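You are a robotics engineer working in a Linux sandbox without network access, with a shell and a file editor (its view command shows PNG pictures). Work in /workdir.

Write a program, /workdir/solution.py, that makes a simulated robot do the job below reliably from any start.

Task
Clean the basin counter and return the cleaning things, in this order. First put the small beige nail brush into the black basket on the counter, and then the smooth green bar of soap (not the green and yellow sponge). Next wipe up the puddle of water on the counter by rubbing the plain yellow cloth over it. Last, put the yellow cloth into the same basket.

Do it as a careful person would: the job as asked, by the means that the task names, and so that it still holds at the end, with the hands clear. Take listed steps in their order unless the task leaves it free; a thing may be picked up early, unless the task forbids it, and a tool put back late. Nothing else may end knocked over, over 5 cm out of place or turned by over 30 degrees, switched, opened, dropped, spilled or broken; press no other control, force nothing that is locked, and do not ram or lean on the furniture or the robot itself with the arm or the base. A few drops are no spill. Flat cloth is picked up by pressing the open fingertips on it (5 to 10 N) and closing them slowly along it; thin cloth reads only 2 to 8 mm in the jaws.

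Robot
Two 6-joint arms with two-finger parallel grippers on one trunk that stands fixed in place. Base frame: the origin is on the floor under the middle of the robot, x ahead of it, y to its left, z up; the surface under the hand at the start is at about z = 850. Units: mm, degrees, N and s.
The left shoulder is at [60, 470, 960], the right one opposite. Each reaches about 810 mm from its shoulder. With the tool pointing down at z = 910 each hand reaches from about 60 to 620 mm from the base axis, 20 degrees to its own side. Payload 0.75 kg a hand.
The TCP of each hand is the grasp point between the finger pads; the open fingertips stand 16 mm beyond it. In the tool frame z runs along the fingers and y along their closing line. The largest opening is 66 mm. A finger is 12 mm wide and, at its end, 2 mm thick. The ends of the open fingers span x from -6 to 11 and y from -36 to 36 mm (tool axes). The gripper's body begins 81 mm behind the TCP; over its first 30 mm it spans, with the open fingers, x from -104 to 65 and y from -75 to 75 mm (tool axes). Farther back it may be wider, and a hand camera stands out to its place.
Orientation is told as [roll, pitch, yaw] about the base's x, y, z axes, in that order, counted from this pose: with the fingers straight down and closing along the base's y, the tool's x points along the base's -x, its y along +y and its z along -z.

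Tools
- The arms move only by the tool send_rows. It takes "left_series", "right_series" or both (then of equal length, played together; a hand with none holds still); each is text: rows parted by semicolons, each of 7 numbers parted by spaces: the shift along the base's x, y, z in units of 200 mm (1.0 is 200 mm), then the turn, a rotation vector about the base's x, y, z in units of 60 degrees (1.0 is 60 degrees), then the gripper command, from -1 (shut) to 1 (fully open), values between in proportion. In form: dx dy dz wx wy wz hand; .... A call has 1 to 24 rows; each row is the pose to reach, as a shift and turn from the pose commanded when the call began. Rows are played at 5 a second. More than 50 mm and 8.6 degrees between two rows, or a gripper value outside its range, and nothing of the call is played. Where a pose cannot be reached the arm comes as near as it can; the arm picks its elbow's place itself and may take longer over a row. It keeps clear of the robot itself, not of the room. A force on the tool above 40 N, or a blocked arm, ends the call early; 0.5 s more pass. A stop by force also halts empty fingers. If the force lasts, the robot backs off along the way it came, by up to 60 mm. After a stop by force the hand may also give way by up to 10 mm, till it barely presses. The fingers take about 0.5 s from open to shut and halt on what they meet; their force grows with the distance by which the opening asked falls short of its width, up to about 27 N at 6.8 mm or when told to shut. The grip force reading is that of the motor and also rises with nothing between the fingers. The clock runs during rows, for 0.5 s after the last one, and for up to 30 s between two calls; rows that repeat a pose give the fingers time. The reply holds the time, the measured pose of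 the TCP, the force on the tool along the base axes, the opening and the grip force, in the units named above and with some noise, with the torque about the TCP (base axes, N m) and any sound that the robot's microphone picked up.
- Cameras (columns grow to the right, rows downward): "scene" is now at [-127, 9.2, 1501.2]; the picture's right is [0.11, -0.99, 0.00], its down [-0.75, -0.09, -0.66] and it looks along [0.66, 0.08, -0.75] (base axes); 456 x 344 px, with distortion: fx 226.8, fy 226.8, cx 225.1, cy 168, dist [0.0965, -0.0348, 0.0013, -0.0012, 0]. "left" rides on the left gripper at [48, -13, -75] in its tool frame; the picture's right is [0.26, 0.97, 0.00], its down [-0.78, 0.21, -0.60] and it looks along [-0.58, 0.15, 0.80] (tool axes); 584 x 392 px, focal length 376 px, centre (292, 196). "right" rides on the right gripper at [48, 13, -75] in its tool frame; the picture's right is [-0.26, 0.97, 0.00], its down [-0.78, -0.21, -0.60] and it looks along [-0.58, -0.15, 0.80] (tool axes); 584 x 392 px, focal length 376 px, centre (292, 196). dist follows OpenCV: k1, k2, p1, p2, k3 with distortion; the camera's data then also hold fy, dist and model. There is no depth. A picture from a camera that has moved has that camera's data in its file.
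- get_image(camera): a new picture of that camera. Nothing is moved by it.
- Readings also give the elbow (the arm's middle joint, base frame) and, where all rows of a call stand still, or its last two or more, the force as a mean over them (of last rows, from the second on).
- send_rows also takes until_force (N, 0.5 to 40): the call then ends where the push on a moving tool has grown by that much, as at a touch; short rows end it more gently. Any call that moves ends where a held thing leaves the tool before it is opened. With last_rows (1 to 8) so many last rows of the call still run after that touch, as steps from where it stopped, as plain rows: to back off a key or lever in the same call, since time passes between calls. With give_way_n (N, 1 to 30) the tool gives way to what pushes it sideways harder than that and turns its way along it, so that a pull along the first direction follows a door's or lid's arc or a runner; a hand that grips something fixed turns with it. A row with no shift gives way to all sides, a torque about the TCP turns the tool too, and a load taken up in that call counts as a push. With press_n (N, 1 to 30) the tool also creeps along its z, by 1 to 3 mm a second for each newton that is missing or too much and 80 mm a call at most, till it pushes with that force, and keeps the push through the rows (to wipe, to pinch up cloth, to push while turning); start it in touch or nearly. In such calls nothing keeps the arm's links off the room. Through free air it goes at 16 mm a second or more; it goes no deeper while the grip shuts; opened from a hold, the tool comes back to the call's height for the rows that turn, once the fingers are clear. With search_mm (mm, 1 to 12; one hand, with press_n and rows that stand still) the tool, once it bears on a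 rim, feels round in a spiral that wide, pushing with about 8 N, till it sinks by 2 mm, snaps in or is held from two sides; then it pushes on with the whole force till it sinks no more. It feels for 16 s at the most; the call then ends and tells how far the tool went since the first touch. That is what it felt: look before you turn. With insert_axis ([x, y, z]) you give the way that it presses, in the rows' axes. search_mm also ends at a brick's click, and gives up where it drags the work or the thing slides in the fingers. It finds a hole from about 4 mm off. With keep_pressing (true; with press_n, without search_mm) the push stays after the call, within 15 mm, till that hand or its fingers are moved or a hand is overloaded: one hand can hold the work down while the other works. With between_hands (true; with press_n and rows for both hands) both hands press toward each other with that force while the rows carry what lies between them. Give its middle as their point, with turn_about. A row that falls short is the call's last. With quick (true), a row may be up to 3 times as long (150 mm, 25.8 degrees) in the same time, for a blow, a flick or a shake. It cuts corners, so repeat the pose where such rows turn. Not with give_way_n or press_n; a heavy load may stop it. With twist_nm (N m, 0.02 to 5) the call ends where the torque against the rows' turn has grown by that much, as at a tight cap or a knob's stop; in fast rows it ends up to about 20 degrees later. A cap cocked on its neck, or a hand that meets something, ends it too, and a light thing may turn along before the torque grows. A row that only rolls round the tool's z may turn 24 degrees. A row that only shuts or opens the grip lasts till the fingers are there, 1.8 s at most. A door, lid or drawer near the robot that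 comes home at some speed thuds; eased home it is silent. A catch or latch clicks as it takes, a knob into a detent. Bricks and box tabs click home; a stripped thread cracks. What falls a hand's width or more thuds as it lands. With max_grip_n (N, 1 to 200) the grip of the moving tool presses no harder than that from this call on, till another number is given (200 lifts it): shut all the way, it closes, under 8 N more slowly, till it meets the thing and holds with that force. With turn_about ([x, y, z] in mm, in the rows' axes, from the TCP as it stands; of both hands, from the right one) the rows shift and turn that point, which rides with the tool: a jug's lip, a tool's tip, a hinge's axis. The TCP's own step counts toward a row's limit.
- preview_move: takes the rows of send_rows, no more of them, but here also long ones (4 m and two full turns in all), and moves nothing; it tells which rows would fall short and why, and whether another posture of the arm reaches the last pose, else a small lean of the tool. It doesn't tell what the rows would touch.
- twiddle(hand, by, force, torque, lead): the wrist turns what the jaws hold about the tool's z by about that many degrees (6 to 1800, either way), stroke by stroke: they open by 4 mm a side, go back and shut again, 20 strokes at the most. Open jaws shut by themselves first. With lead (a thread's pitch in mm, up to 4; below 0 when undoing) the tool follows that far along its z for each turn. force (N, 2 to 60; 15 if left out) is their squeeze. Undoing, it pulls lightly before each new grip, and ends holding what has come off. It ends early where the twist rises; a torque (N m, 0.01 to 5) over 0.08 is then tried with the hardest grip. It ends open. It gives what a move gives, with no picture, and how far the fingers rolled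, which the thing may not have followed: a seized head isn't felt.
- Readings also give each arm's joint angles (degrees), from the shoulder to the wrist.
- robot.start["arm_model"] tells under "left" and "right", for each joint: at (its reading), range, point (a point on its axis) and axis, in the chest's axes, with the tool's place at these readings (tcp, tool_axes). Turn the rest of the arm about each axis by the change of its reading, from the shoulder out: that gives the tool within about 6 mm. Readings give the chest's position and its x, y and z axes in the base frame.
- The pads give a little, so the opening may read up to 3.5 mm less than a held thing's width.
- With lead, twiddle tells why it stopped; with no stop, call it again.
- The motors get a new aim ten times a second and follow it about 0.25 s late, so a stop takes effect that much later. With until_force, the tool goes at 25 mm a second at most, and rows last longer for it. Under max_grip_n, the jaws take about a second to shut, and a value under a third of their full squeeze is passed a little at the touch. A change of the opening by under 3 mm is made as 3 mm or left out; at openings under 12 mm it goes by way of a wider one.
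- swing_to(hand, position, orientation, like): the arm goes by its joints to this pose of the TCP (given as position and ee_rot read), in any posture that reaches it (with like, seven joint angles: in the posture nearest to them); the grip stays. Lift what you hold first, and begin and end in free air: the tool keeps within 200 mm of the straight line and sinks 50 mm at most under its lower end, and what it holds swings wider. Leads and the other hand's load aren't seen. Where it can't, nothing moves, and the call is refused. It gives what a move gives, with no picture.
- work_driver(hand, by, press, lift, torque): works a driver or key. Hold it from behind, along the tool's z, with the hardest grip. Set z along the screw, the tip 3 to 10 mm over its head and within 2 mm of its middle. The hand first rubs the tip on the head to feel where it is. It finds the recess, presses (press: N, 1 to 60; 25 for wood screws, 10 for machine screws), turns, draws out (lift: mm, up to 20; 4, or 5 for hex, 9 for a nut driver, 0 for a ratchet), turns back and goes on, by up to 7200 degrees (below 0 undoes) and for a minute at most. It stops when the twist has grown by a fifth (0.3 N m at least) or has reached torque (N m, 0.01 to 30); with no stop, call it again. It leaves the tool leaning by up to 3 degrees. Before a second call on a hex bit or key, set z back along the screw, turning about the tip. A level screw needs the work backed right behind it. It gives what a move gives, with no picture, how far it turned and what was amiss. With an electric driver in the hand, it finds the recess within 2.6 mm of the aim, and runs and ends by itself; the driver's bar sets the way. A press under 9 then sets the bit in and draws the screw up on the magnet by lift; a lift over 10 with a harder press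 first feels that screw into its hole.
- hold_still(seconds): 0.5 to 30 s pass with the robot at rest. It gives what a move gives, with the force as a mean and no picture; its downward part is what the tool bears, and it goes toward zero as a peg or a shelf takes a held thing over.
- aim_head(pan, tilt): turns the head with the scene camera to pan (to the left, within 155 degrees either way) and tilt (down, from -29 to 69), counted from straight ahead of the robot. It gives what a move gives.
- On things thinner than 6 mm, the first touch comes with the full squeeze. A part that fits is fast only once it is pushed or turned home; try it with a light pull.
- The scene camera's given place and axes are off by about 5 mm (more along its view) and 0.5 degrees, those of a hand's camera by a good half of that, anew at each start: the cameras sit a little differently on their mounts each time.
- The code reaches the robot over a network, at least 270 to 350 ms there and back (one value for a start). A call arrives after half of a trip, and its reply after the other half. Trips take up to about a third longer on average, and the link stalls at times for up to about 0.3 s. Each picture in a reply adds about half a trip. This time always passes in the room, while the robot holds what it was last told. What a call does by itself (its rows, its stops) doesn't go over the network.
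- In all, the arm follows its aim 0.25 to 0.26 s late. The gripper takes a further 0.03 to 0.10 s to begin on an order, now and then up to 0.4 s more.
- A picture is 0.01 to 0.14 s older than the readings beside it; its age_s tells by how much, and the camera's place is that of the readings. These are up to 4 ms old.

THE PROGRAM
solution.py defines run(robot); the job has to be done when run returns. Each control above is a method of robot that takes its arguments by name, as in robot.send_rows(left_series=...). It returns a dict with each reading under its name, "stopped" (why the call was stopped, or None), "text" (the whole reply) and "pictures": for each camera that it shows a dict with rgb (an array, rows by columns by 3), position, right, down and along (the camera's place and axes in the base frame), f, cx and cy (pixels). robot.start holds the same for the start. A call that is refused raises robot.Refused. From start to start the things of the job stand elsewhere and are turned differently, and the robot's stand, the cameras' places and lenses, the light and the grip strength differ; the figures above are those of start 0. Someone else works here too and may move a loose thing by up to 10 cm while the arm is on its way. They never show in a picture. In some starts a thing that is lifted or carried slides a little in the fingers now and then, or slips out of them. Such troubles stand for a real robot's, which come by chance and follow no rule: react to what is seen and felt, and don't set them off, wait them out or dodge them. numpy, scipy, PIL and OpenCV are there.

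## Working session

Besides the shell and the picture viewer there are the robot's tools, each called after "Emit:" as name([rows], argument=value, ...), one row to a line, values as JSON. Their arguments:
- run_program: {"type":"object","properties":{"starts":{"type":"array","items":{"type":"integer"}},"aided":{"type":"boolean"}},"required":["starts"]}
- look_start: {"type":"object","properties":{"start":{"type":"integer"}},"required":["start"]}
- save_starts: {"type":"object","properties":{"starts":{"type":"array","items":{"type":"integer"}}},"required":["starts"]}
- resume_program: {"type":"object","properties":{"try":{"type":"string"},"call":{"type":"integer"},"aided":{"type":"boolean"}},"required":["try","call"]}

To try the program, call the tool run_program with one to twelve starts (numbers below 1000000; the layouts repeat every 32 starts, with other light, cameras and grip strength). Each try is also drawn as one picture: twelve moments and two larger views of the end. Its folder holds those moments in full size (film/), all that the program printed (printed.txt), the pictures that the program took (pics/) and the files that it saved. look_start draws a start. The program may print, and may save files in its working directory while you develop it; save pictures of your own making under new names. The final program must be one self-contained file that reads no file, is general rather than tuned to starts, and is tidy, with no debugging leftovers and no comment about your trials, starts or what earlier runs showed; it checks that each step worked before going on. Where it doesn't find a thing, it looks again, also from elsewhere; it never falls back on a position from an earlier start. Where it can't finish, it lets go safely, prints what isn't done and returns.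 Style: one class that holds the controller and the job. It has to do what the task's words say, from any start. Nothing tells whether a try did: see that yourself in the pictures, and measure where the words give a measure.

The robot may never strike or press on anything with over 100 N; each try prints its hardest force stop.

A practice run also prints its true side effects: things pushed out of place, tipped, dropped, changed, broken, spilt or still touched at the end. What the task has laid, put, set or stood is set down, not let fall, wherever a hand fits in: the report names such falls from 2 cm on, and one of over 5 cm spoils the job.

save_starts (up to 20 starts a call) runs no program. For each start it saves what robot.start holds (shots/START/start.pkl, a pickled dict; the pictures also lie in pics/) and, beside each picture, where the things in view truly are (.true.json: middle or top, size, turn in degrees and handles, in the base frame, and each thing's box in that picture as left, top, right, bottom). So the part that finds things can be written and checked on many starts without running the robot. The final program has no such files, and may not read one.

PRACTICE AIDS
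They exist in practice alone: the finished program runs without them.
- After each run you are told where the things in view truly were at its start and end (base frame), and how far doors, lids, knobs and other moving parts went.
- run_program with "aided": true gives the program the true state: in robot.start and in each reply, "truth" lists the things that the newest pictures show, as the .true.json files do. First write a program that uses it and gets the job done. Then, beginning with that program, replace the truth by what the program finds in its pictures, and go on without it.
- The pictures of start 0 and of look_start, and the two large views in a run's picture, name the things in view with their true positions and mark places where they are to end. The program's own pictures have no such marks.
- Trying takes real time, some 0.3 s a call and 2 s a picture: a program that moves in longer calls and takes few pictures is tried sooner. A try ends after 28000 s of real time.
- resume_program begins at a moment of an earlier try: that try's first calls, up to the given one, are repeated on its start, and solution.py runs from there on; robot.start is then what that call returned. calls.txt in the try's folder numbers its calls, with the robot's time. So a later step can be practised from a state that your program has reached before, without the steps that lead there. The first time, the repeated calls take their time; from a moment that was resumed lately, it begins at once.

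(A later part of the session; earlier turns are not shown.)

View /workdir/dev/m1.png

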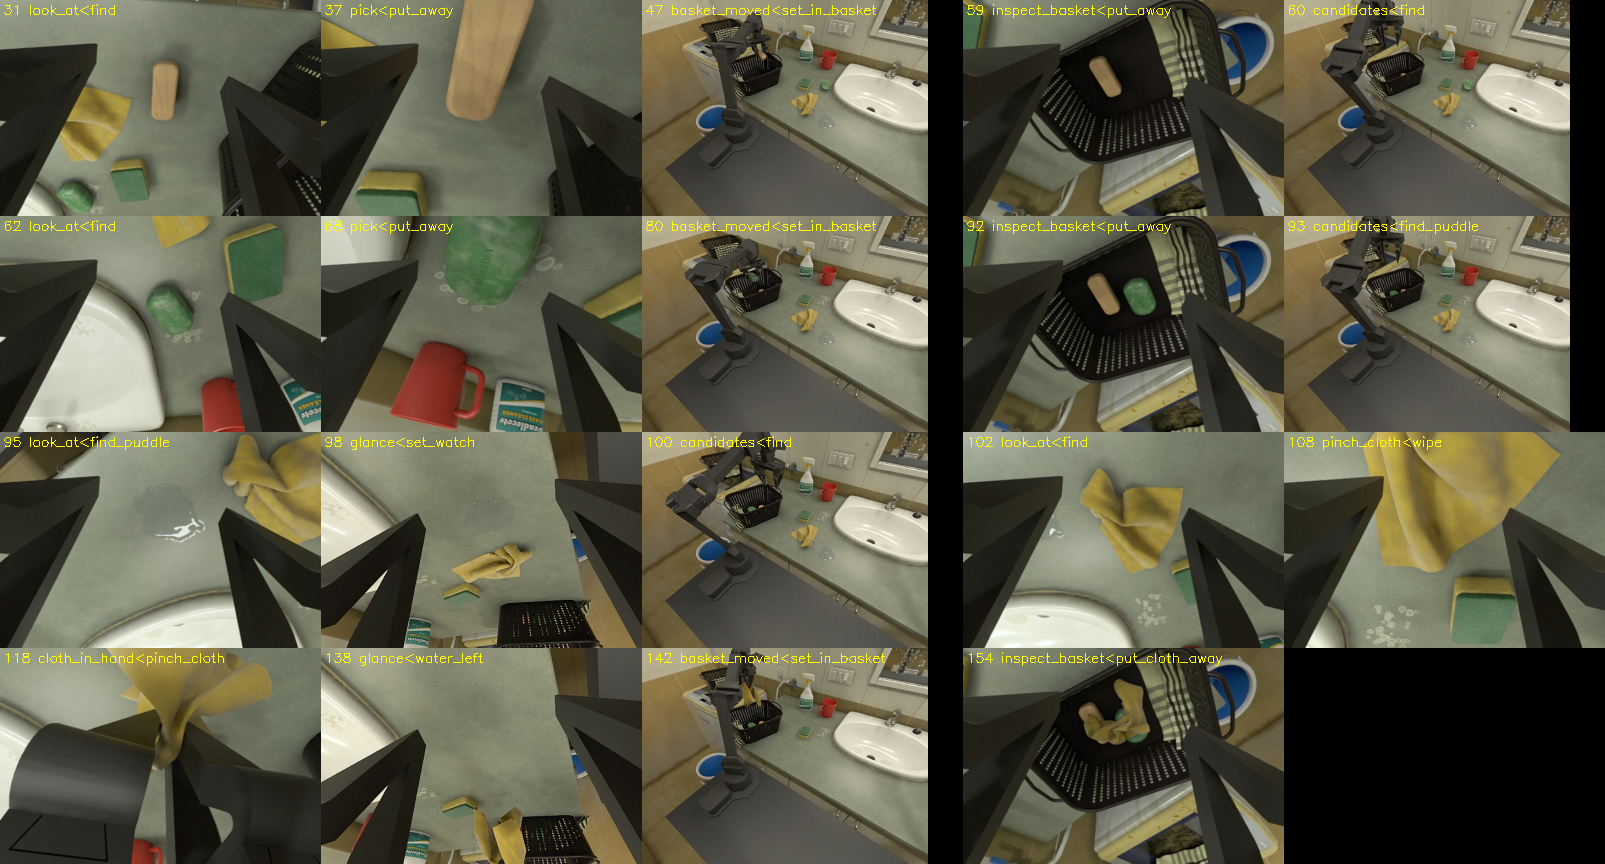

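```bash
cd /workdir && ls && wc -l src/*.py && cat src/10_head.py src/20_const.py src/30_init.py src/40_kin.py src/50_move.py
```

```text
dev
pics
runs
shots
solution.py
src
start0
   18 src/10_head.py
   57 src/20_const.py
   20 src/30_init.py
   79 src/40_kin.py
   95 src/50_move.py
  103 src/60_view.py
   78 src/70_calib.py
  165 src/80_find.py
   94 src/85_plan.py
  202 src/88_act.py
   61 src/89_wipe.py
   49 src/90_job.py
 1021 total
"""Clean the basin counter: brush and soap into the basket, wipe up the puddle, cloth into the basket.

The left arm does the work. Its readings are some degrees off, so it first calibrates itself on the
grain of the counter. The head camera finds things roughly, the left hand's camera measures them from
close by, and the right hand's camera checks the wiping. Units: mm, degrees, N.
"""
from itertools import combinations, product
from types import SimpleNamespace

import cv2
import numpy as np
from scipy.optimize import least_squares, minimize
from scipy.spatial.transform import Rotation


class CounterCleaner:
    """The controller of both arms, the vision and the job."""

    # The counter, and the part of it that is mapped from above at 1 mm a pixel: (x, y) of the map's
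    # first pixel, and its (columns, rows). Rows run against x and columns against y.
    TOP = 850.0
    MAP_CORNER = (800.0, 650.0)
    MAP_SIZE = (800, 650)
    WORKSPACE = np.array([(150.0, -100.0), (770.0, 900.0)])

    # The things: their shapes as sections (half length, half width, corner radius, height; of the brush
    # only the wooden back), and how large they look in mm².
    SHAPES = {"brush": [(46.3, 17.1, 11.5, 34), (47.8, 18.6, 13, 31.7), (47.8, 18.6, 13, 17.8)],
              "soap": [(36, 20, 14, 0), (42.3, 26.3, 20.6, 6), (43.6, 27.6, 22, 15), (42.3, 26.3, 20.6, 24),
                       (36, 20, 14, 30)],
              "basket": [(135, 101, 45, 0), (164, 127, 63, 133), (162, 125, 61, 141)]}
    AREAS = {"brush": 3300.0, "soap": 3600.0, "cloth": 15000.0}
    WIDTHS = {"brush": (10.0, 45.0), "soap": (22.0, 63.0), "cloth": (1.0, 40.0)}
    GRIP_HEIGHT = {"brush": 23.0, "soap": 15.0}
    CLOTH_HANG = 110.0
    BASKET_FLOOR = 4.0
    BASKET_WALL = [(135, 101, 45, 15), (142, 107, 50, 45), (148, 113, 54, 80), (154, 118, 58, 110),
                   (151, 116, 52, 130), (165, 131, 64, 130), (151, 116, 52, 144), (165, 131, 64, 144)]

    # The arm and its hand.
    JOINTS = [0, 1, 3, 4, 5, 6]
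    DOWN = np.diag([-1.0, 1.0, -1.0])
    WRIST_TO_TCP = 200.0
    WRIST_REACH = 597.0
    OPENING = 66.0
    # Boxes (low corner, high corner) in the tool frame: the two open fingertips, and the whole hand
    # (the fingers in three steps, the rail, the camera, and the block across from it).
    PADS = [((-7, -38, -10), (12, -30, 16)), ((-7, 30, -10), (12, 38, 16))]
    HAND = [((-10, -48, -12), (13, 48, 16)), ((-17, -60, -38), (19, 60, -12)), ((-25, -72, -66), (25, 72, -38)),
            ((-33, -76, -450), (33, 76, -66)), ((33, -28, -450), (68, 10, -64)), ((-106, -29, -450), (-33, 29, -81))]
    FINGERTIPS = list(product((-6, 11), (-36, 36), [16]))
    CAMERA_AT = {"left": np.array([48.0, -13.0, -75.0]), "right": np.array([48.0, 13.0, -75.0])}
    SIGHT = {"left": np.array([-0.48, 0.13, 0.87]), "right": np.array([-0.48, -0.13, 0.87])}
    # The open fingers in the left hand's picture, each outline beginning at the fingertip's corner,
    # and these two corners in the tool frame.
    FINGER_OUTLINES = (np.array([(170, 86), (168, 121), (22, 400), (-40, 440), (-40, 101)]),
                       np.array([(415, 146), (400, 176), (448, 400), (624, 440), (624, 254)]))
    FINGER_CORNERS = np.array([(7.5, -33.3, 16.0), (7.5, 33.3, 16.0)])

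    # What is expected of the calibration's unknowns: six joint offsets, six joint sags (per N m),
    # the hand camera's shift and turn on its mount, and the height of the arm's base.
    DOUBT = np.array([1.0, 0.7, 0.7, 4, 3, 3] + [0.01, 0.1, 0.15, 0.2, 0.2, 0.01] + [0.7] * 3 + [0.3] * 3 + [1.5])


    # The height of the TCP for moving about, and places from which the arm leaves the head camera a clear view.
    CARRY = 1050.0
    LOOKOUTS = [(300.0, 130.0, 1120.0), (330.0, 450.0, 1190.0), (300.0, 750.0, 1150.0)]
    # The survey's pictures: the point looked at, the distance, and the hand's heading, pitch and roll.
    SURVEY = [(440, 380, 400, 0, 0, 0), (430, 340, 350, 0, 0, 0), (420, 250, 340, -15, -8, 0),
              (400, 140, 340, -35, -8, 0), (400, 100, 330, -10, 0, -12), (480, 200, 330, -30, 10, 0),
              (600, 280, 340, -20, 8, 0), (580, 380, 340, 25, 0, -10), (400, 420, 340, 35, -12, 0),
              (340, 400, 350, -25, -12, 10)]
    SEARCH = [(400, 350), (580, 350), (560, 170), (380, 150), (400, 0), (300, 480), (450, 560), (400, 740)]
    WIPE_FORCE = 5.0
    TRIES = 5
    def __init__(self, robot):
        self.robot = robot
        self.state = robot.start
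        self.jaws = {"left": 1.0, "right": 1.0}
        chest = np.array(robot.start["chest position"])
        self.arms = {}
        for hand, model in robot.start["arm_model"].items():
            axes = np.array(model["axis"])[self.JOINTS]
            self.arms[hand] = SimpleNamespace(
                zero=np.array(model["at"])[self.JOINTS], limits=np.array(model["range"])[self.JOINTS],
                points=np.array(model["point"])[self.JOINTS] + chest,
                axes=axes / np.linalg.norm(axes, axis=1, keepdims=True), tcp=model["tcp"] + chest,
                tool=Rotation.from_matrix(np.transpose(model["tool_axes"])).as_matrix())
        self.shoulder = self.arms["left"].points[1]
        self.errors = np.zeros(len(self.DOUBT))
        self.finger_shifts = np.zeros((2, 2))
        self.counter_hue = {}
        self.basket = self.basket_picture = self.occupied = self.picked_at = None
        self.wet = self.watch = None

    # ------------------------------------------------------------------ geometry and kinematics

    @staticmethod
    def turn(vector):
        """The matrix of a rotation vector."""
        return Rotation.from_rotvec(vector, degrees=True).as_matrix()

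    @classmethod
    def attitude(cls, heading, pitch=0.0, roll=0.0):
        """Tool axes with the fingers down, facing `heading`, leaning forward by `pitch` and left by `roll`."""
        angles = np.stack(np.broadcast_arrays(roll, np.negative(pitch), heading), axis=-1)
        return Rotation.from_euler("xyz", angles, degrees=True).as_matrix() @ cls.DOWN

    def bearing(self, point):
        """The direction from the left shoulder to a point."""
        return np.degrees(np.arctan2(point[1] - self.shoulder[1], point[0] - self.shoulder[0]))

    def forward(self, joints, hand="left"):
        """TCP, tool axes, joint points and joint axes, for one posture or an array of them."""
        arm = self.arms[hand]
        change = np.asarray(joints) - arm.zero
        axes, shift = np.eye(3), np.zeros(3)
        points, pivots = [], []
        for i, (point, axis) in enumerate(zip(arm.points, arm.axes)):
            step = self.turn(change[..., i, None] * axis)
            shift = shift + (axes @ (point - step @ point)[..., None])[..., 0]
            axes = axes @ step
            points.append(axes @ point + shift)
            pivots.append(axes @ axis)
        return axes @ arm.tcp + shift, axes @ arm.tool, np.stack(points, -2), np.stack(pivots, -2)

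    def joint_errors(self, joints, errors):
        """How far the left arm's joints truly stand from their readings: an offset, and sag under its weight."""
        tcp, _, points, pivots = self.forward(joints)
        shoulder, elbow, wrist = (points[..., i, None, :] for i in (1, 2, 4))
        links = (((shoulder + elbow) / 2, 8.0, 1), ((elbow + wrist) / 2, 7.5, 2),
                 (0.55 * wrist + 0.45 * tcp[..., None, :], 9.0, 4))
        torques = sum((np.cross(middle - points, [0, 0, -weight]) * pivots).sum(-1) * (np.arange(6) <= last)
                      for middle, weight, last in links) / 1000
        return errors[:6] + errors[6:12] * torques

    def correction(self, joints, errors):
        """The rigid motion (matrix, shift) that takes the left hand from where it is read to where it is."""
        read_tcp, read_axes = self.forward(joints)[:2]
        tcp, axes = self.forward(joints + self.joint_errors(joints, errors))[:2]
        matrix = axes @ np.swapaxes(read_axes, -1, -2)
        return matrix, tcp - (matrix @ read_tcp[..., None])[..., 0] + [0, 0, errors[18]]

    def joints(self, hand="left"):
        return np.array(self.state[hand + "_joint angles"])[self.JOINTS]

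    def pose(self):
        """The left hand's true TCP and tool axes."""
        matrix, shift = self.correction(self.joints(), self.errors)
        axes = Rotation.from_euler("xyz", self.state["left_ee_rot"], degrees=True).as_matrix() @ self.DOWN
        return matrix @ self.state["left_position"] + shift, matrix @ axes

    def posture(self, tcp, axes, hand="left"):
        """The joint readings at which the hand truly has this pose, or None where it is out of reach."""
        arm = self.arms[hand]
        joints = arm.zero.copy()
        joints[5] += np.degrees(np.arctan2(-axes[0, 1], axes[1, 1])) * (1 if hand == "left" else -1)
        aim = tcp - [0, 0, self.errors[18]] if hand == "left" else tcp
        for _ in range(40):
            at, frame, points, pivots = self.forward(joints, hand)
            miss = np.r_[aim - at, 200 * Rotation.from_matrix(axes @ frame.T).as_rotvec()]
            if np.linalg.norm(miss) < 0.05:
                break
            slopes = np.r_[np.cross(pivots, at - points).T, 200 * pivots.T]
            step = np.degrees(np.linalg.solve(slopes.T @ slopes + 25 * np.eye(6), slopes.T @ miss))
            joints += step * min(1, 20 / np.abs(step).max())
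        else:
            return None
        if hand == "left":
            joints -= self.joint_errors(joints, self.errors)
        joints[5] = (joints[5] + 180) % 360 - 180
        inside = np.all((joints > arm.limits[:, 0] + 4) & (joints < arm.limits[:, 1] - 4))
        return joints if inside and joints[2] > 20 else None

    # ------------------------------------------------------------------ motion

    def play(self, rows, hand="left", **options):
        """Send rows of (shift, turn[, jaws]) and tell why the call was stopped, or None."""
        text = ";".join(" ".join(f"{value:.5f}" for value in
                                 (*np.divide(row[:3], 200), *np.divide(row[3:6], 60), *(row[6:] or [self.jaws[hand]])))
                        for row in map(list, rows))
        self.state = self.robot.send_rows(**{hand + "_series": text}, **options)
        return self.state["stopped"]

    def move(self, tcp, axes, hand="left", step=35.0, within=None, **options):
        """Go straight to a true pose, at `step` mm a row, and tell why that was stopped, or None.

        The soft joints fall short of their aim; with `within`, the rest is made up till it is that small.
        """
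        goal = self.posture(np.asarray(tcp, float), axes, hand)
        if goal is None:
            raise RuntimeError(f"the {hand} hand cannot reach {np.round(tcp)}")
        aim = self.forward(goal, hand)[0]
        for _ in range(1 if within is None else 4):
            joints, start = self.joints(hand), np.array(self.state[hand + "_position"])
            frames = self.forward(np.linspace(joints, goal, 9), hand)[1]
            angle = 8 * np.degrees(Rotation.from_matrix(frames[1:] @ frames[:-1].transpose(0, 2, 1)).magnitude().max())
            count = int(max(np.linalg.norm(aim - start) / step, angle / 6)) + 1
            shares = np.r_[0, 0.3, np.arange(1, count), count - 0.3, count, count] / count
            places = start + shares[:, None] * (aim - start)
            frames = self.forward(joints + shares[:, None] * (goal - joints), hand)[1]
            for first in range(0, len(shares) - 1, 24):
                part = slice(first + 1, first + 25)
                turns = Rotation.from_matrix(frames[part] @ frames[first].T).as_rotvec(degrees=True)
                stopped = self.play(np.c_[places[part] - places[first], turns], hand, **options)
                if stopped:
                    return stopped
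            if within is None or np.linalg.norm(aim - self.state[hand + "_position"]) < within:
                break
        return None

    def go(self, tcp, axes, **options):
        """Move through free air, where any stop is a mishap."""
        stopped = self.move(tcp, axes, **options)
        if stopped:
            raise RuntimeError(f"a move was stopped ({stopped})")

    def ease(self, tcp, axes):
        """Go on along the fingers to a pose in short steps; tell how far short of it the hand stays.

        Each step also makes up the error sideways, so that no joint has to turn back against its friction.
        That friction swamps the force reading; a touch shows instead in steps that stop gaining way.
        """
        left, lag = (tcp - self.pose()[0]) @ axes[:, 2], 0.0
        while left > 1.5 + lag / 3 and lag < 14:
            step = left if left < 15 else 11.0
            self.go(tcp - (left - step) * axes[:, 2], axes, step=6)
            left, before = (tcp - self.pose()[0]) @ axes[:, 2], left
            lag = max(lag + step - (before - left), 0.0)
            self.note("ease", ((self.pose()[0] - tcp) @ axes).round(1), "lag", round(lag, 1))
        return left

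    def come_in(self, tcp, axes, hover):
        """Cross over at the height `hover`, and go down to a pose along the fingers; tell how far short it stays."""
        self.go(self.backed_off(tcp, axes, hover), axes)
        self.go(tcp - 25 * axes[:, 2], axes, step=20)
        return self.ease(tcp, axes)

    def back_out(self, height):
        """Draw the hand back along its fingers to this height, or as near to it as the arm reaches."""
        tcp, axes = self.pose()
        if tcp[2] < height - 25:
            self.go(*self.within_reach(self.backed_off(tcp, axes, height), axes), step=20, within=12.0)

    def rise(self, height):
        """Lift the hand straight up to this height, if it is well below."""
        tcp, axes = self.pose()
        if tcp[2] < height - 25:
            self.go(*self.within_reach(np.r_[tcp[:2], height], axes), step=25, within=12.0)

    def within_reach(self, tcp, axes):
        """This pose, leant outward and drawn toward the shoulder as far as the arm needs it."""
        outward = self.turn([0, 0, self.bearing(tcp)])[:, 0]
        for share in np.linspace(0, 1, 11):
            pose = tcp - 60 * share * outward, self.turn(np.cross(outward, [0, 0, 30 * share])) @ axes
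            if self.posture(*pose) is not None:
                return pose
        raise RuntimeError(f"the left hand cannot reach {np.round(tcp)}")

    def set_jaws(self, opening, rows=3):
        """Bring the left hand's jaws to this opening; 0 shuts them with full force."""
        before = 2 * self.width() / self.OPENING - 1
        self.jaws["left"] = float(np.clip(2 * opening / self.OPENING - 1, -1, 1))
        values = np.r_[np.linspace(before, self.jaws["left"], rows + 1)[1:], [self.jaws["left"]] * 2]
        self.play([[0] * 6 + [value] for value in np.clip(values, -1, 1)])

    def width(self):
        return self.state["left_gripper_width"]
```

```bash
cd /workdir && cat src/60_view.py src/70_calib.py src/80_find.py
```

```text
    # ------------------------------------------------------------------ pictures

    def look(self, camera):
        """Take a picture, with its camera's true place and its colours relative to the counter's."""
        picture = self.robot.get_image(camera=camera)["pictures"][camera]
        rgb = picture["rgb"].astype(np.float32)
        lens = np.array([[picture["f"], 0, picture["cx"] - 0.5],
                         [0, picture.get("fy", picture["f"]), picture["cy"] - 0.5], [0, 0, 1]])
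        if "dist" in picture:
            rgb = cv2.undistort(rgb, lens, np.asarray(picture["dist"], float))
        axes = Rotation.from_matrix(np.c_[picture["right"], picture["down"], picture["along"]]).as_matrix()
        view = SimpleNamespace(camera=camera, rgb=rgb, lens=lens, joints=self.joints(),
                               origin=np.array(picture["position"], float), axes=axes)
        view.as_read = view.origin, view.axes
        if camera == "left":
            view.origin, view.axes = self.camera_pose(view.joints, *view.as_read, self.errors)
        view.free = self.unhidden(view)
        logs = np.log(cv2.GaussianBlur(rgb, (0, 0), 0.5 if camera == "scene" else 0.9) + 3)
        hue = logs[..., [0, 2]] - logs[..., [1]]
        if camera not in self.counter_hue:
            mapped = self.from_above(view, np.dstack([hue, logs[..., 1] * view.free]))
            self.counter_hue[camera] = self.commonest(mapped[mapped[..., 2] > 3.8][:, :2])
        view.red, view.blue = np.moveaxis(hue - self.counter_hue[camera], -1, 0)
        grey = view.free & (np.abs(view.red) < 0.06) & (np.abs(view.blue - 0.02) < 0.12) & (logs[..., 1] > 3.8)
        view.light = logs[..., 1] - (np.median(logs[..., 1][grey]) if grey.mean() > 0.02 else 4.7)
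        view.counter = grey & (view.light > -0.6) & (view.light < 0.5)
        return view

    @staticmethod
    def commonest(samples):
        """The middle of the densest cluster of colour samples."""
        middle = np.median(samples, axis=0)
        for radius in (0.2, 0.1, 0.05):
            middle = np.median(samples[np.linalg.norm(samples - middle, axis=1) < radius], axis=0)
        return middle

    def camera_pose(self, joints, origin, axes, errors):
        """The left camera's true place and axes, from those that came with a picture (or several)."""
        matrix, shift = self.correction(joints, errors)
        origin = origin + self.forward(joints)[1] @ errors[12:15]
        return (matrix @ origin[..., None])[..., 0] + shift, matrix @ axes @ self.turn(errors[15:18])

    def unhidden(self, view):
        """The pixels in which the robot does not see itself."""
        free = (view.rgb.sum(axis=2) > 0).astype(np.uint8) if view.camera == "scene" else \
            np.ones(view.rgb.shape[:2], np.uint8)
        if view.camera == "scene":
            free = cv2.morphologyEx(free, cv2.MORPH_CLOSE, np.ones((5, 5)))
            tcp, axes, points, _ = self.forward(view.joints)
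            shoulder, elbow, wrist = points[[1, 2, 4]]
            parts = [(shoulder - [0, 0, 70], shoulder, 70), (shoulder, elbow, 32), (elbow, wrist, 42),
                     (wrist, tcp - 70 * axes[:, 2], 48), (tcp - 70 * axes[:, 2], tcp, 45),
                     (tcp + axes @ [0, -65, -95], tcp + axes @ [0, 65, -95], 36),
                     (tcp + axes @ [-85, 0, -115], tcp + axes @ [55, 0, -85], 36)]
            for start, end, radius in parts:
                for point in np.linspace(start, end, 12):
                    depth = (point - view.origin) @ view.axes[:, 2]
                    if depth > 200:
                        centre = tuple(self.pixels(view, point).round().astype(int).tolist())
                        cv2.circle(free, centre, int(radius * view.lens[0, 0] / depth) + 1, 0, -1)
        else:
            for outline, shift in zip(self.FINGER_OUTLINES, self.finger_shifts):
                if view.camera == "left":
                    corners = outline + shift * np.array([[1], [1], [2], [2], [1.5]])
                else:
                    corners = outline * [-1, 1] + [free.shape[1], 0]
                corners = corners.round().astype(np.int32)
                cv2.fillPoly(free, [corners], 0)
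                cv2.polylines(free, [corners], True, 0, 12 if view.camera == "left" and self.finger_shifts.any() else 60)
        return free > 0

    @staticmethod
    def pixels(view, points):
        """Where points show in a picture."""
        seen = (points - view.origin) @ view.axes @ view.lens.T
        return seen[..., :2] / np.maximum(seen[..., 2:], 1.0)

    @staticmethod
    def on_plane(view, pixels, height):
        """The points at this height that pixels show."""
        pixels = np.asarray(pixels, float)
        flat = np.concatenate([(pixels - view.lens[:2, 2]) / np.diag(view.lens)[:2], np.ones_like(pixels[..., :1])], -1)
        rays = (view.axes @ flat[..., None])[..., 0]
        return view.origin + rays * (height - view.origin[..., 2:]) / np.minimum(rays[..., 2:], -0.01)

    def map_points(self, cells):
        """The points of the counter for (column, row) cells of its map."""
        cells = np.asarray(cells, float)
        return np.concatenate([self.MAP_CORNER - cells[..., ::-1], np.full_like(cells[..., :1], self.TOP)], -1)

    def from_above(self, view, image):
        """An image of this view laid on the map of the counter; 0 where the view shows nothing."""
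        to_base = np.array([[0, -1, self.MAP_CORNER[0]], [-1, 0, self.MAP_CORNER[1]], [0, 0, self.TOP]])
        to_picture = view.lens @ view.axes.T @ (to_base - np.outer(view.origin, [0, 0, 1]))
        return cv2.warpPerspective(image.astype(np.float32), to_picture, self.MAP_SIZE,
                                   flags=cv2.INTER_LINEAR | cv2.WARP_INVERSE_MAP)

    @staticmethod
    def smooth(image, mask, sigma):
        """A blur that takes in only the masked pixels."""
        mask = mask.astype(np.float32)
        return cv2.GaussianBlur(image * mask, (0, 0), sigma) / (cv2.GaussianBlur(mask, (0, 0), sigma) + 1e-6)

    # ------------------------------------------------------------------ self-calibration

    def locate_fingers(self, views):
        """Find the fingertips in the left hand's pictures, and from them how its camera sits on the mount."""
        brightest = np.max([view.light for view in views], axis=0)
        dark = np.clip((0.85 - np.exp(brightest)) / 0.4, 0, 1).astype(np.float32)
        for i, outline in enumerate(self.FINGER_OUTLINES):
            column, row = outline[0]
            template = cv2.fillPoly(np.zeros((81, 81), np.uint8), [(outline - outline[0] + 40).astype(np.int32)], 1)
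            window = dark[row - 80:row + 81, column - 80:column + 81]
            scores = cv2.matchTemplate(window, template.astype(np.float32), cv2.TM_CCOEFF_NORMED)
            self.finger_shifts[i] = np.subtract(cv2.minMaxLoc(scores)[3], 40)
        found = np.array([outline[0] for outline in self.FINGER_OUTLINES]) + self.finger_shifts
        axes = self.forward(views[0].joints)[1].T @ views[0].as_read[1]

        def misfit(shift):
            camera = SimpleNamespace(origin=self.CAMERA_AT["left"] + shift, axes=axes, lens=views[0].lens)
            return np.r_[(self.pixels(camera, self.FINGER_CORNERS) - found).ravel(), shift / 3]
        return least_squares(misfit, np.zeros(3)).x

    def grain(self, view):
        """The counter's fine pattern on the map, and where the view shows it."""
        mask = self.from_above(view, cv2.erode(view.counter.astype(np.uint8), np.ones((7, 7)))) > 0.99
        image = self.from_above(view, np.log(view.rgb.sum(axis=2) + 20))
        return np.clip(self.smooth(image, mask, 1.4) - self.smooth(image, mask, 6), -0.03, 0.03) * mask, mask

    def match_grain(self, views, search):
        """Spots of the counter that two views both show, as rows of (view, view, pixel, pixel)."""
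        half = 20
        maps = [self.grain(view) for view in views]
        cover = [cv2.blur(mask.astype(np.float32), (2 * half + 1,) * 2) for _, mask in maps]
        rim = half + search
        cells = np.array(list(product(range(rim, self.MAP_SIZE[0] - rim, 28), range(rim, self.MAP_SIZE[1] - rim, 28))))
        ties = []
        for a, b in combinations(range(len(views)), 2):
            shared = (cover[a][cells[:, 1], cells[:, 0]] > 0.97) & (cover[b][cells[:, 1], cells[:, 0]] > 0.9)
            found = []
            for u, v in cells[shared]:
                scores = cv2.matchTemplate(maps[b][0][v - rim:v + rim + 1, u - rim:u + rim + 1],
                                           maps[a][0][v - half:v + half + 1, u - half:u + half + 1], cv2.TM_CCOEFF_NORMED)
                _, best, _, (du, dv) = cv2.minMaxLoc(scores)
                if best > 0.48 and 0 < min(du, dv) and max(du, dv) < 2 * search:
                    before, after = scores[[dv, dv - 1], [du - 1, du]], scores[[dv, dv + 1], [du + 1, du]]
                    peak = (du, dv) + 0.5 * (after - before) / (2 * best - before - after + 1e-6) - search
                    found.append(np.r_[a, b, self.pixels(views[a], self.map_points((u, v))),
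                                       self.pixels(views[b], self.map_points((u, v) + peak))])
            if len(found) >= 3:
                ties += found
        return np.reshape(ties, (-1, 6))

    def calibrate(self, views):
        """Fit the arm's errors so that its pictures agree on the counter's grain; tell whether they now do."""
        expected = np.zeros(len(self.DOUBT))
        expected[12:15] = self.locate_fingers(views)
        joints = np.array([view.joints for view in views])
        origins, frames = (np.array(part) for part in zip(*(view.as_read for view in views)))
        for search in (30, 16, 8):
            ties = self.match_grain(views, search)
            if len(ties) < 15:
                return False
            a, b = ties[:, :2].astype(int).T

            def gaps(errors):
                origin, axes = self.camera_pose(joints, origins, frames, errors)
                first, second = (self.on_plane(SimpleNamespace(origin=origin[i], axes=axes[i], lens=views[0].lens),
                                               pixels, self.TOP) for i, pixels in ((a, ties[:, 2:4]), (b, ties[:, 4:])))
                return (first - second)[:, :2].ravel()

            def misfit(errors):
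                gap = gaps(errors) / 0.4
                gap = np.sign(gap) * np.sqrt(np.log1p(gap ** 2)) if search < 30 else gap / (1 + gap ** 2) ** 0.25
                return np.r_[gap * min(1, np.sqrt(150 / len(ties))), (errors - expected) / self.DOUBT]
            self.errors = least_squares(misfit, self.errors, x_scale=self.DOUBT, max_nfev=30).x
            for view in views:
                view.origin, view.axes = self.camera_pose(view.joints, *view.as_read, self.errors)
        self.note("calibration", len(ties), np.median(np.abs(gaps(self.errors))).round(2), self.errors.round(2).tolist(), expected[12:15].round(1), self.finger_shifts.tolist())
        return len(ties) > 80 and np.median(np.abs(gaps(self.errors))) < 0.7


    # ------------------------------------------------------------------ things in pictures

    @staticmethod
    def rings(sections, count=48):
        """Points round a body that is given by rounded rectangles: (half length, half width, radius, height)."""
        angles = np.linspace(0, 2 * np.pi, count, endpoint=False)
        points = []
        for length, width, radius, height in sections:
            around = 1.45 * np.c_[length * np.cos(angles), width * np.sin(angles)]
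            core = np.clip(around, (radius - length, radius - width), (length - radius, width - radius))
            outward = (around - core) / np.linalg.norm(around - core, axis=1, keepdims=True)
            points.append(np.c_[core + radius * outward, np.full(count, height)])
        return np.concatenate(points)

    def placed(self, points, place):
        """The points of a body that stands at `place`: x, y and z of its foot, and its yaw."""
        return points @ self.turn([0, 0, place[3]]).T + place[:3]

    def in_basket(self, points, margin=0.0):
        """Whether points lie, seen from above, inside the basket's rim by this margin."""
        if self.basket is None:
            return False
        inside = (np.asarray(points)[..., :3] - self.basket[:3]) @ self.turn([0, 0, self.basket[3]])
        return np.all(np.abs(inside[..., :2]) < np.array(self.SHAPES["basket"][-1][:2]) - margin, axis=-1)

    @staticmethod
    def morph(mask, operation, size):
        disc = cv2.getStructuringElement(cv2.MORPH_ELLIPSE, (size, size))
        return cv2.morphologyEx(mask.astype(np.uint8), operation, disc) > 0

    def coloured(self, view, kind):
        """The pixels that have the colour of this kind of thing."""
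        red, blue, light = view.red, view.blue, view.light
        far = view.camera == "scene"
        if kind == "basket":
            mask = self.morph(view.free & (light < -0.95), cv2.MORPH_CLOSE, 3 if far else 9)
            return self.morph(mask, cv2.MORPH_OPEN, 3 if far else 21)
        if kind == "brush":
            mask = (red > 0.14) & (red < 0.45) & (blue < -0.45 * red) & (blue > -1.3 * red) & (light > -0.9)
        elif kind == "cloth":
            mask = (red > 0.06) & (red < 0.4) & (blue < -0.25) & (blue < -1.45 * red) & (light > -0.9)
        else:
            mask = (red < -0.1) & (blue < 0.05) & (light > -1.6)
        return self.morph(mask & view.free, cv2.MORPH_OPEN, 3 if far else 5)

    def sightings(self, view, kind):
        """The patches on the counter or in the basket that may be this thing, as (middle, mask), likeliest first."""
        count, labels, boxes, middles = cv2.connectedComponentsWithStats(self.coloured(view, kind).astype(np.uint8))
        far = view.camera == "scene"
        found = []
        for label in range(1, count):
            middle = self.on_plane(view, middles[label], self.TOP + 22)
            ray = middle - view.origin
            size = boxes[label, 4] * (ray @ view.axes[:, 2]) ** 3 / np.linalg.norm(ray) / view.lens[0, 0] ** 2
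            share = size / self.AREAS[kind]
            if not (0.2 < share < 2 and np.all((middle[:2] > self.WORKSPACE[0]) & (middle[:2] < self.WORKSPACE[1]))):
                continue
            mask = labels == label
            around = self.morph(mask, cv2.MORPH_DILATE, 11 if far else 51) & ~mask & view.free
            supported = view.counter[around].sum() > 0.3 * around.sum() or self.in_basket(middle)
            light = np.percentile(view.light[mask], 90)
            sponge = kind == "soap" and np.median((view.blue - view.red)[mask]) > (0.085 if far else 0.105)
            if supported and light > -0.45 and not sponge:
                found.append((abs(np.log(share)) - light, middle, mask))
        return [sighting[1:] for sighting in sorted(found, key=lambda sighting: sighting[0])]

    def outline(self, view, region, ignored=False):
        """The pixels on a region's edge, save where it meets the picture's border, the robot or ignored pixels."""
        contours = cv2.findContours(region.astype(np.uint8), cv2.RETR_EXTERNAL, cv2.CHAIN_APPROX_NONE)[0]
        edge = np.concatenate([np.zeros((0, 1, 2), int), *contours])[:, 0]
        unclear = cv2.dilate((ignored | ~view.free).astype(np.uint8), np.ones((9, 9)),
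                             borderType=cv2.BORDER_CONSTANT, borderValue=1)
        return edge[unclear[edge[:, 1], edge[:, 0]] == 0].astype(float)

    def silhouette(self, view, body, place):
        """The corners of a convex body's picture."""
        corners = self.pixels(view, self.placed(body, place))
        return corners[cv2.convexHull(corners.astype(np.float32), returnPoints=False)[:, 0]]

    def edge_gaps(self, view, edge, body, place):
        """How far each edge pixel lies outside a convex body's picture, in mm at the body."""
        hull = self.silhouette(view, body, place)
        sides = np.roll(hull, -1, axis=0) - hull
        normals = sides[:, ::-1] * [1, -1] / (np.linalg.norm(sides, axis=1, keepdims=True) + 1e-9)
        gaps = (edge @ normals.T - (hull * normals).sum(axis=1)).max(axis=1) + 0.5
        return gaps * ((place[:3] - view.origin) @ view.axes[:, 2]) / view.lens[0, 0]

    def fit_outline(self, view, edge, body, starts, tolerance):
        """The place of a body that best explains an outline, and the share of the outline that it explains."""
        edge = edge[::len(edge) // 150 + 1]
        fits = []
        for start in starts:
            free = np.delete(start, 2)
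            for scale in (4 * tolerance, tolerance):
                fit = least_squares(lambda place: self.edge_gaps(view, edge, body, np.insert(place, 2, start[2])),
                                    free, loss="cauchy", f_scale=scale, max_nfev=25)
                free = fit.x
            fits.append((fit.cost, np.insert(free, 2, start[2]), np.mean(np.abs(fit.fun) < 2 * tolerance)))
        return min(fits, key=lambda fit: fit[0])[1:]

    def measure(self, view, kind):
        """The place of the brush or the soap in a picture of the left hand, or None."""
        for middle, mask in self.sightings(view, kind):
            edge = self.outline(view, mask, self.morph(self.coloured(view, "cloth"), cv2.MORPH_OPEN, 9))
            if len(edge) > 80:
                foot = self.TOP + self.BASKET_FLOOR * self.in_basket(middle)
                starts = [np.r_[middle[:2], foot, yaw] for yaw in (0, 45, 90, 135)]
                place, explained = self.fit_outline(view, edge, self.rings(self.SHAPES[kind]), starts, 1.0)
                self.note("measure", kind, place.round(1), round(explained, 2), len(edge))
                if explained > 0.3 and np.linalg.norm(place[:2] - middle[:2]) < 45:
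                    return place
        return None

    def guess_basket(self, view):
        """For each of four yaws, the place where the basket's shape covers the most black of a view; the best first."""
        votes = (2.0 * self.coloured(view, "basket") - 1) * view.free
        body = self.rings(self.SHAPES["basket"], 24)

        def blackness(place):
            hull = self.silhouette(view, body, place).round().astype(np.int32)
            covered = cv2.fillConvexPoly(np.zeros(votes.shape, np.uint8), hull, 1)
            return cv2.mean(votes, covered)[0] * cv2.countNonZero(covered)
        (near, right), (far, left) = self.WORKSPACE
        spots = list(product(np.arange(near + 80, far - 80, 25), np.arange(right + 80, left - 40, 25)))
        guesses = [max((np.array([x, y, self.TOP, yaw]) for x, y in spots), key=blackness) for yaw in (0, 45, 90, 135)]
        return sorted(guesses, key=blackness, reverse=True)

    def measure_basket(self, view):
        """The basket's place from its outline in a picture of the left hand, or None."""
        body = self.rings(self.SHAPES["basket"])
        edge = self.outline(view, self.coloured(view, "basket"))
        fits = [(0.0, 0.0, None)]
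        for place in self.guess_basket(view):
            for reach in (60, 35, 20):
                near = edge[np.abs(self.edge_gaps(view, edge, body, place)) < reach]
                if len(near) < 200:
                    break
                place, explained = self.fit_outline(view, near, body, [place], reach / 8)
            else:
                fits.append((explained * len(near), explained, place))
        self.note("basket", [(int(a), round(b, 2), c.round(1).tolist()) for a, b, c in fits[1:]])
        _, explained, place = max(fits, key=lambda fit: fit[0])
        return place if explained > 0.6 else None

    def water(self, view):
        """The map's cells that a view shows wet (bluer and darker than around), and those that it shows at all."""
        shown = self.from_above(view, self.morph(view.counter, cv2.MORPH_ERODE, 3 if view.camera == "scene" else 7)) > 0.99
        tint = self.from_above(view, view.blue - view.red - 0.18 * view.light)
        tint = self.smooth(tint, shown, 4.0 if view.camera == "scene" else 2.0)
        wet = np.zeros_like(shown)
        for level in (0.015, 0.025, 0.035):
            wet = shown & (tint - self.smooth(tint, shown & ~wet, 45) > level)
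        return self.morph(wet, cv2.MORPH_OPEN, 5), shown

    def puddle(self, view):
        """The counter's points under the largest puddle in a view, or None."""
        wet, shown = self.water(view)
        count, labels = cv2.connectedComponents(self.morph(wet, cv2.MORPH_CLOSE, 9).astype(np.uint8))
        for label in np.argsort(-np.bincount(labels.ravel(), minlength=count)[1:]) + 1:
            patch = labels == label
            around = self.morph(patch, cv2.MORPH_DILATE, 31) & ~patch
            if patch.sum() > 1500 and shown[around].mean() > 0.55:
                return self.map_points(np.argwhere(patch)[:, ::-1])
        return None
```

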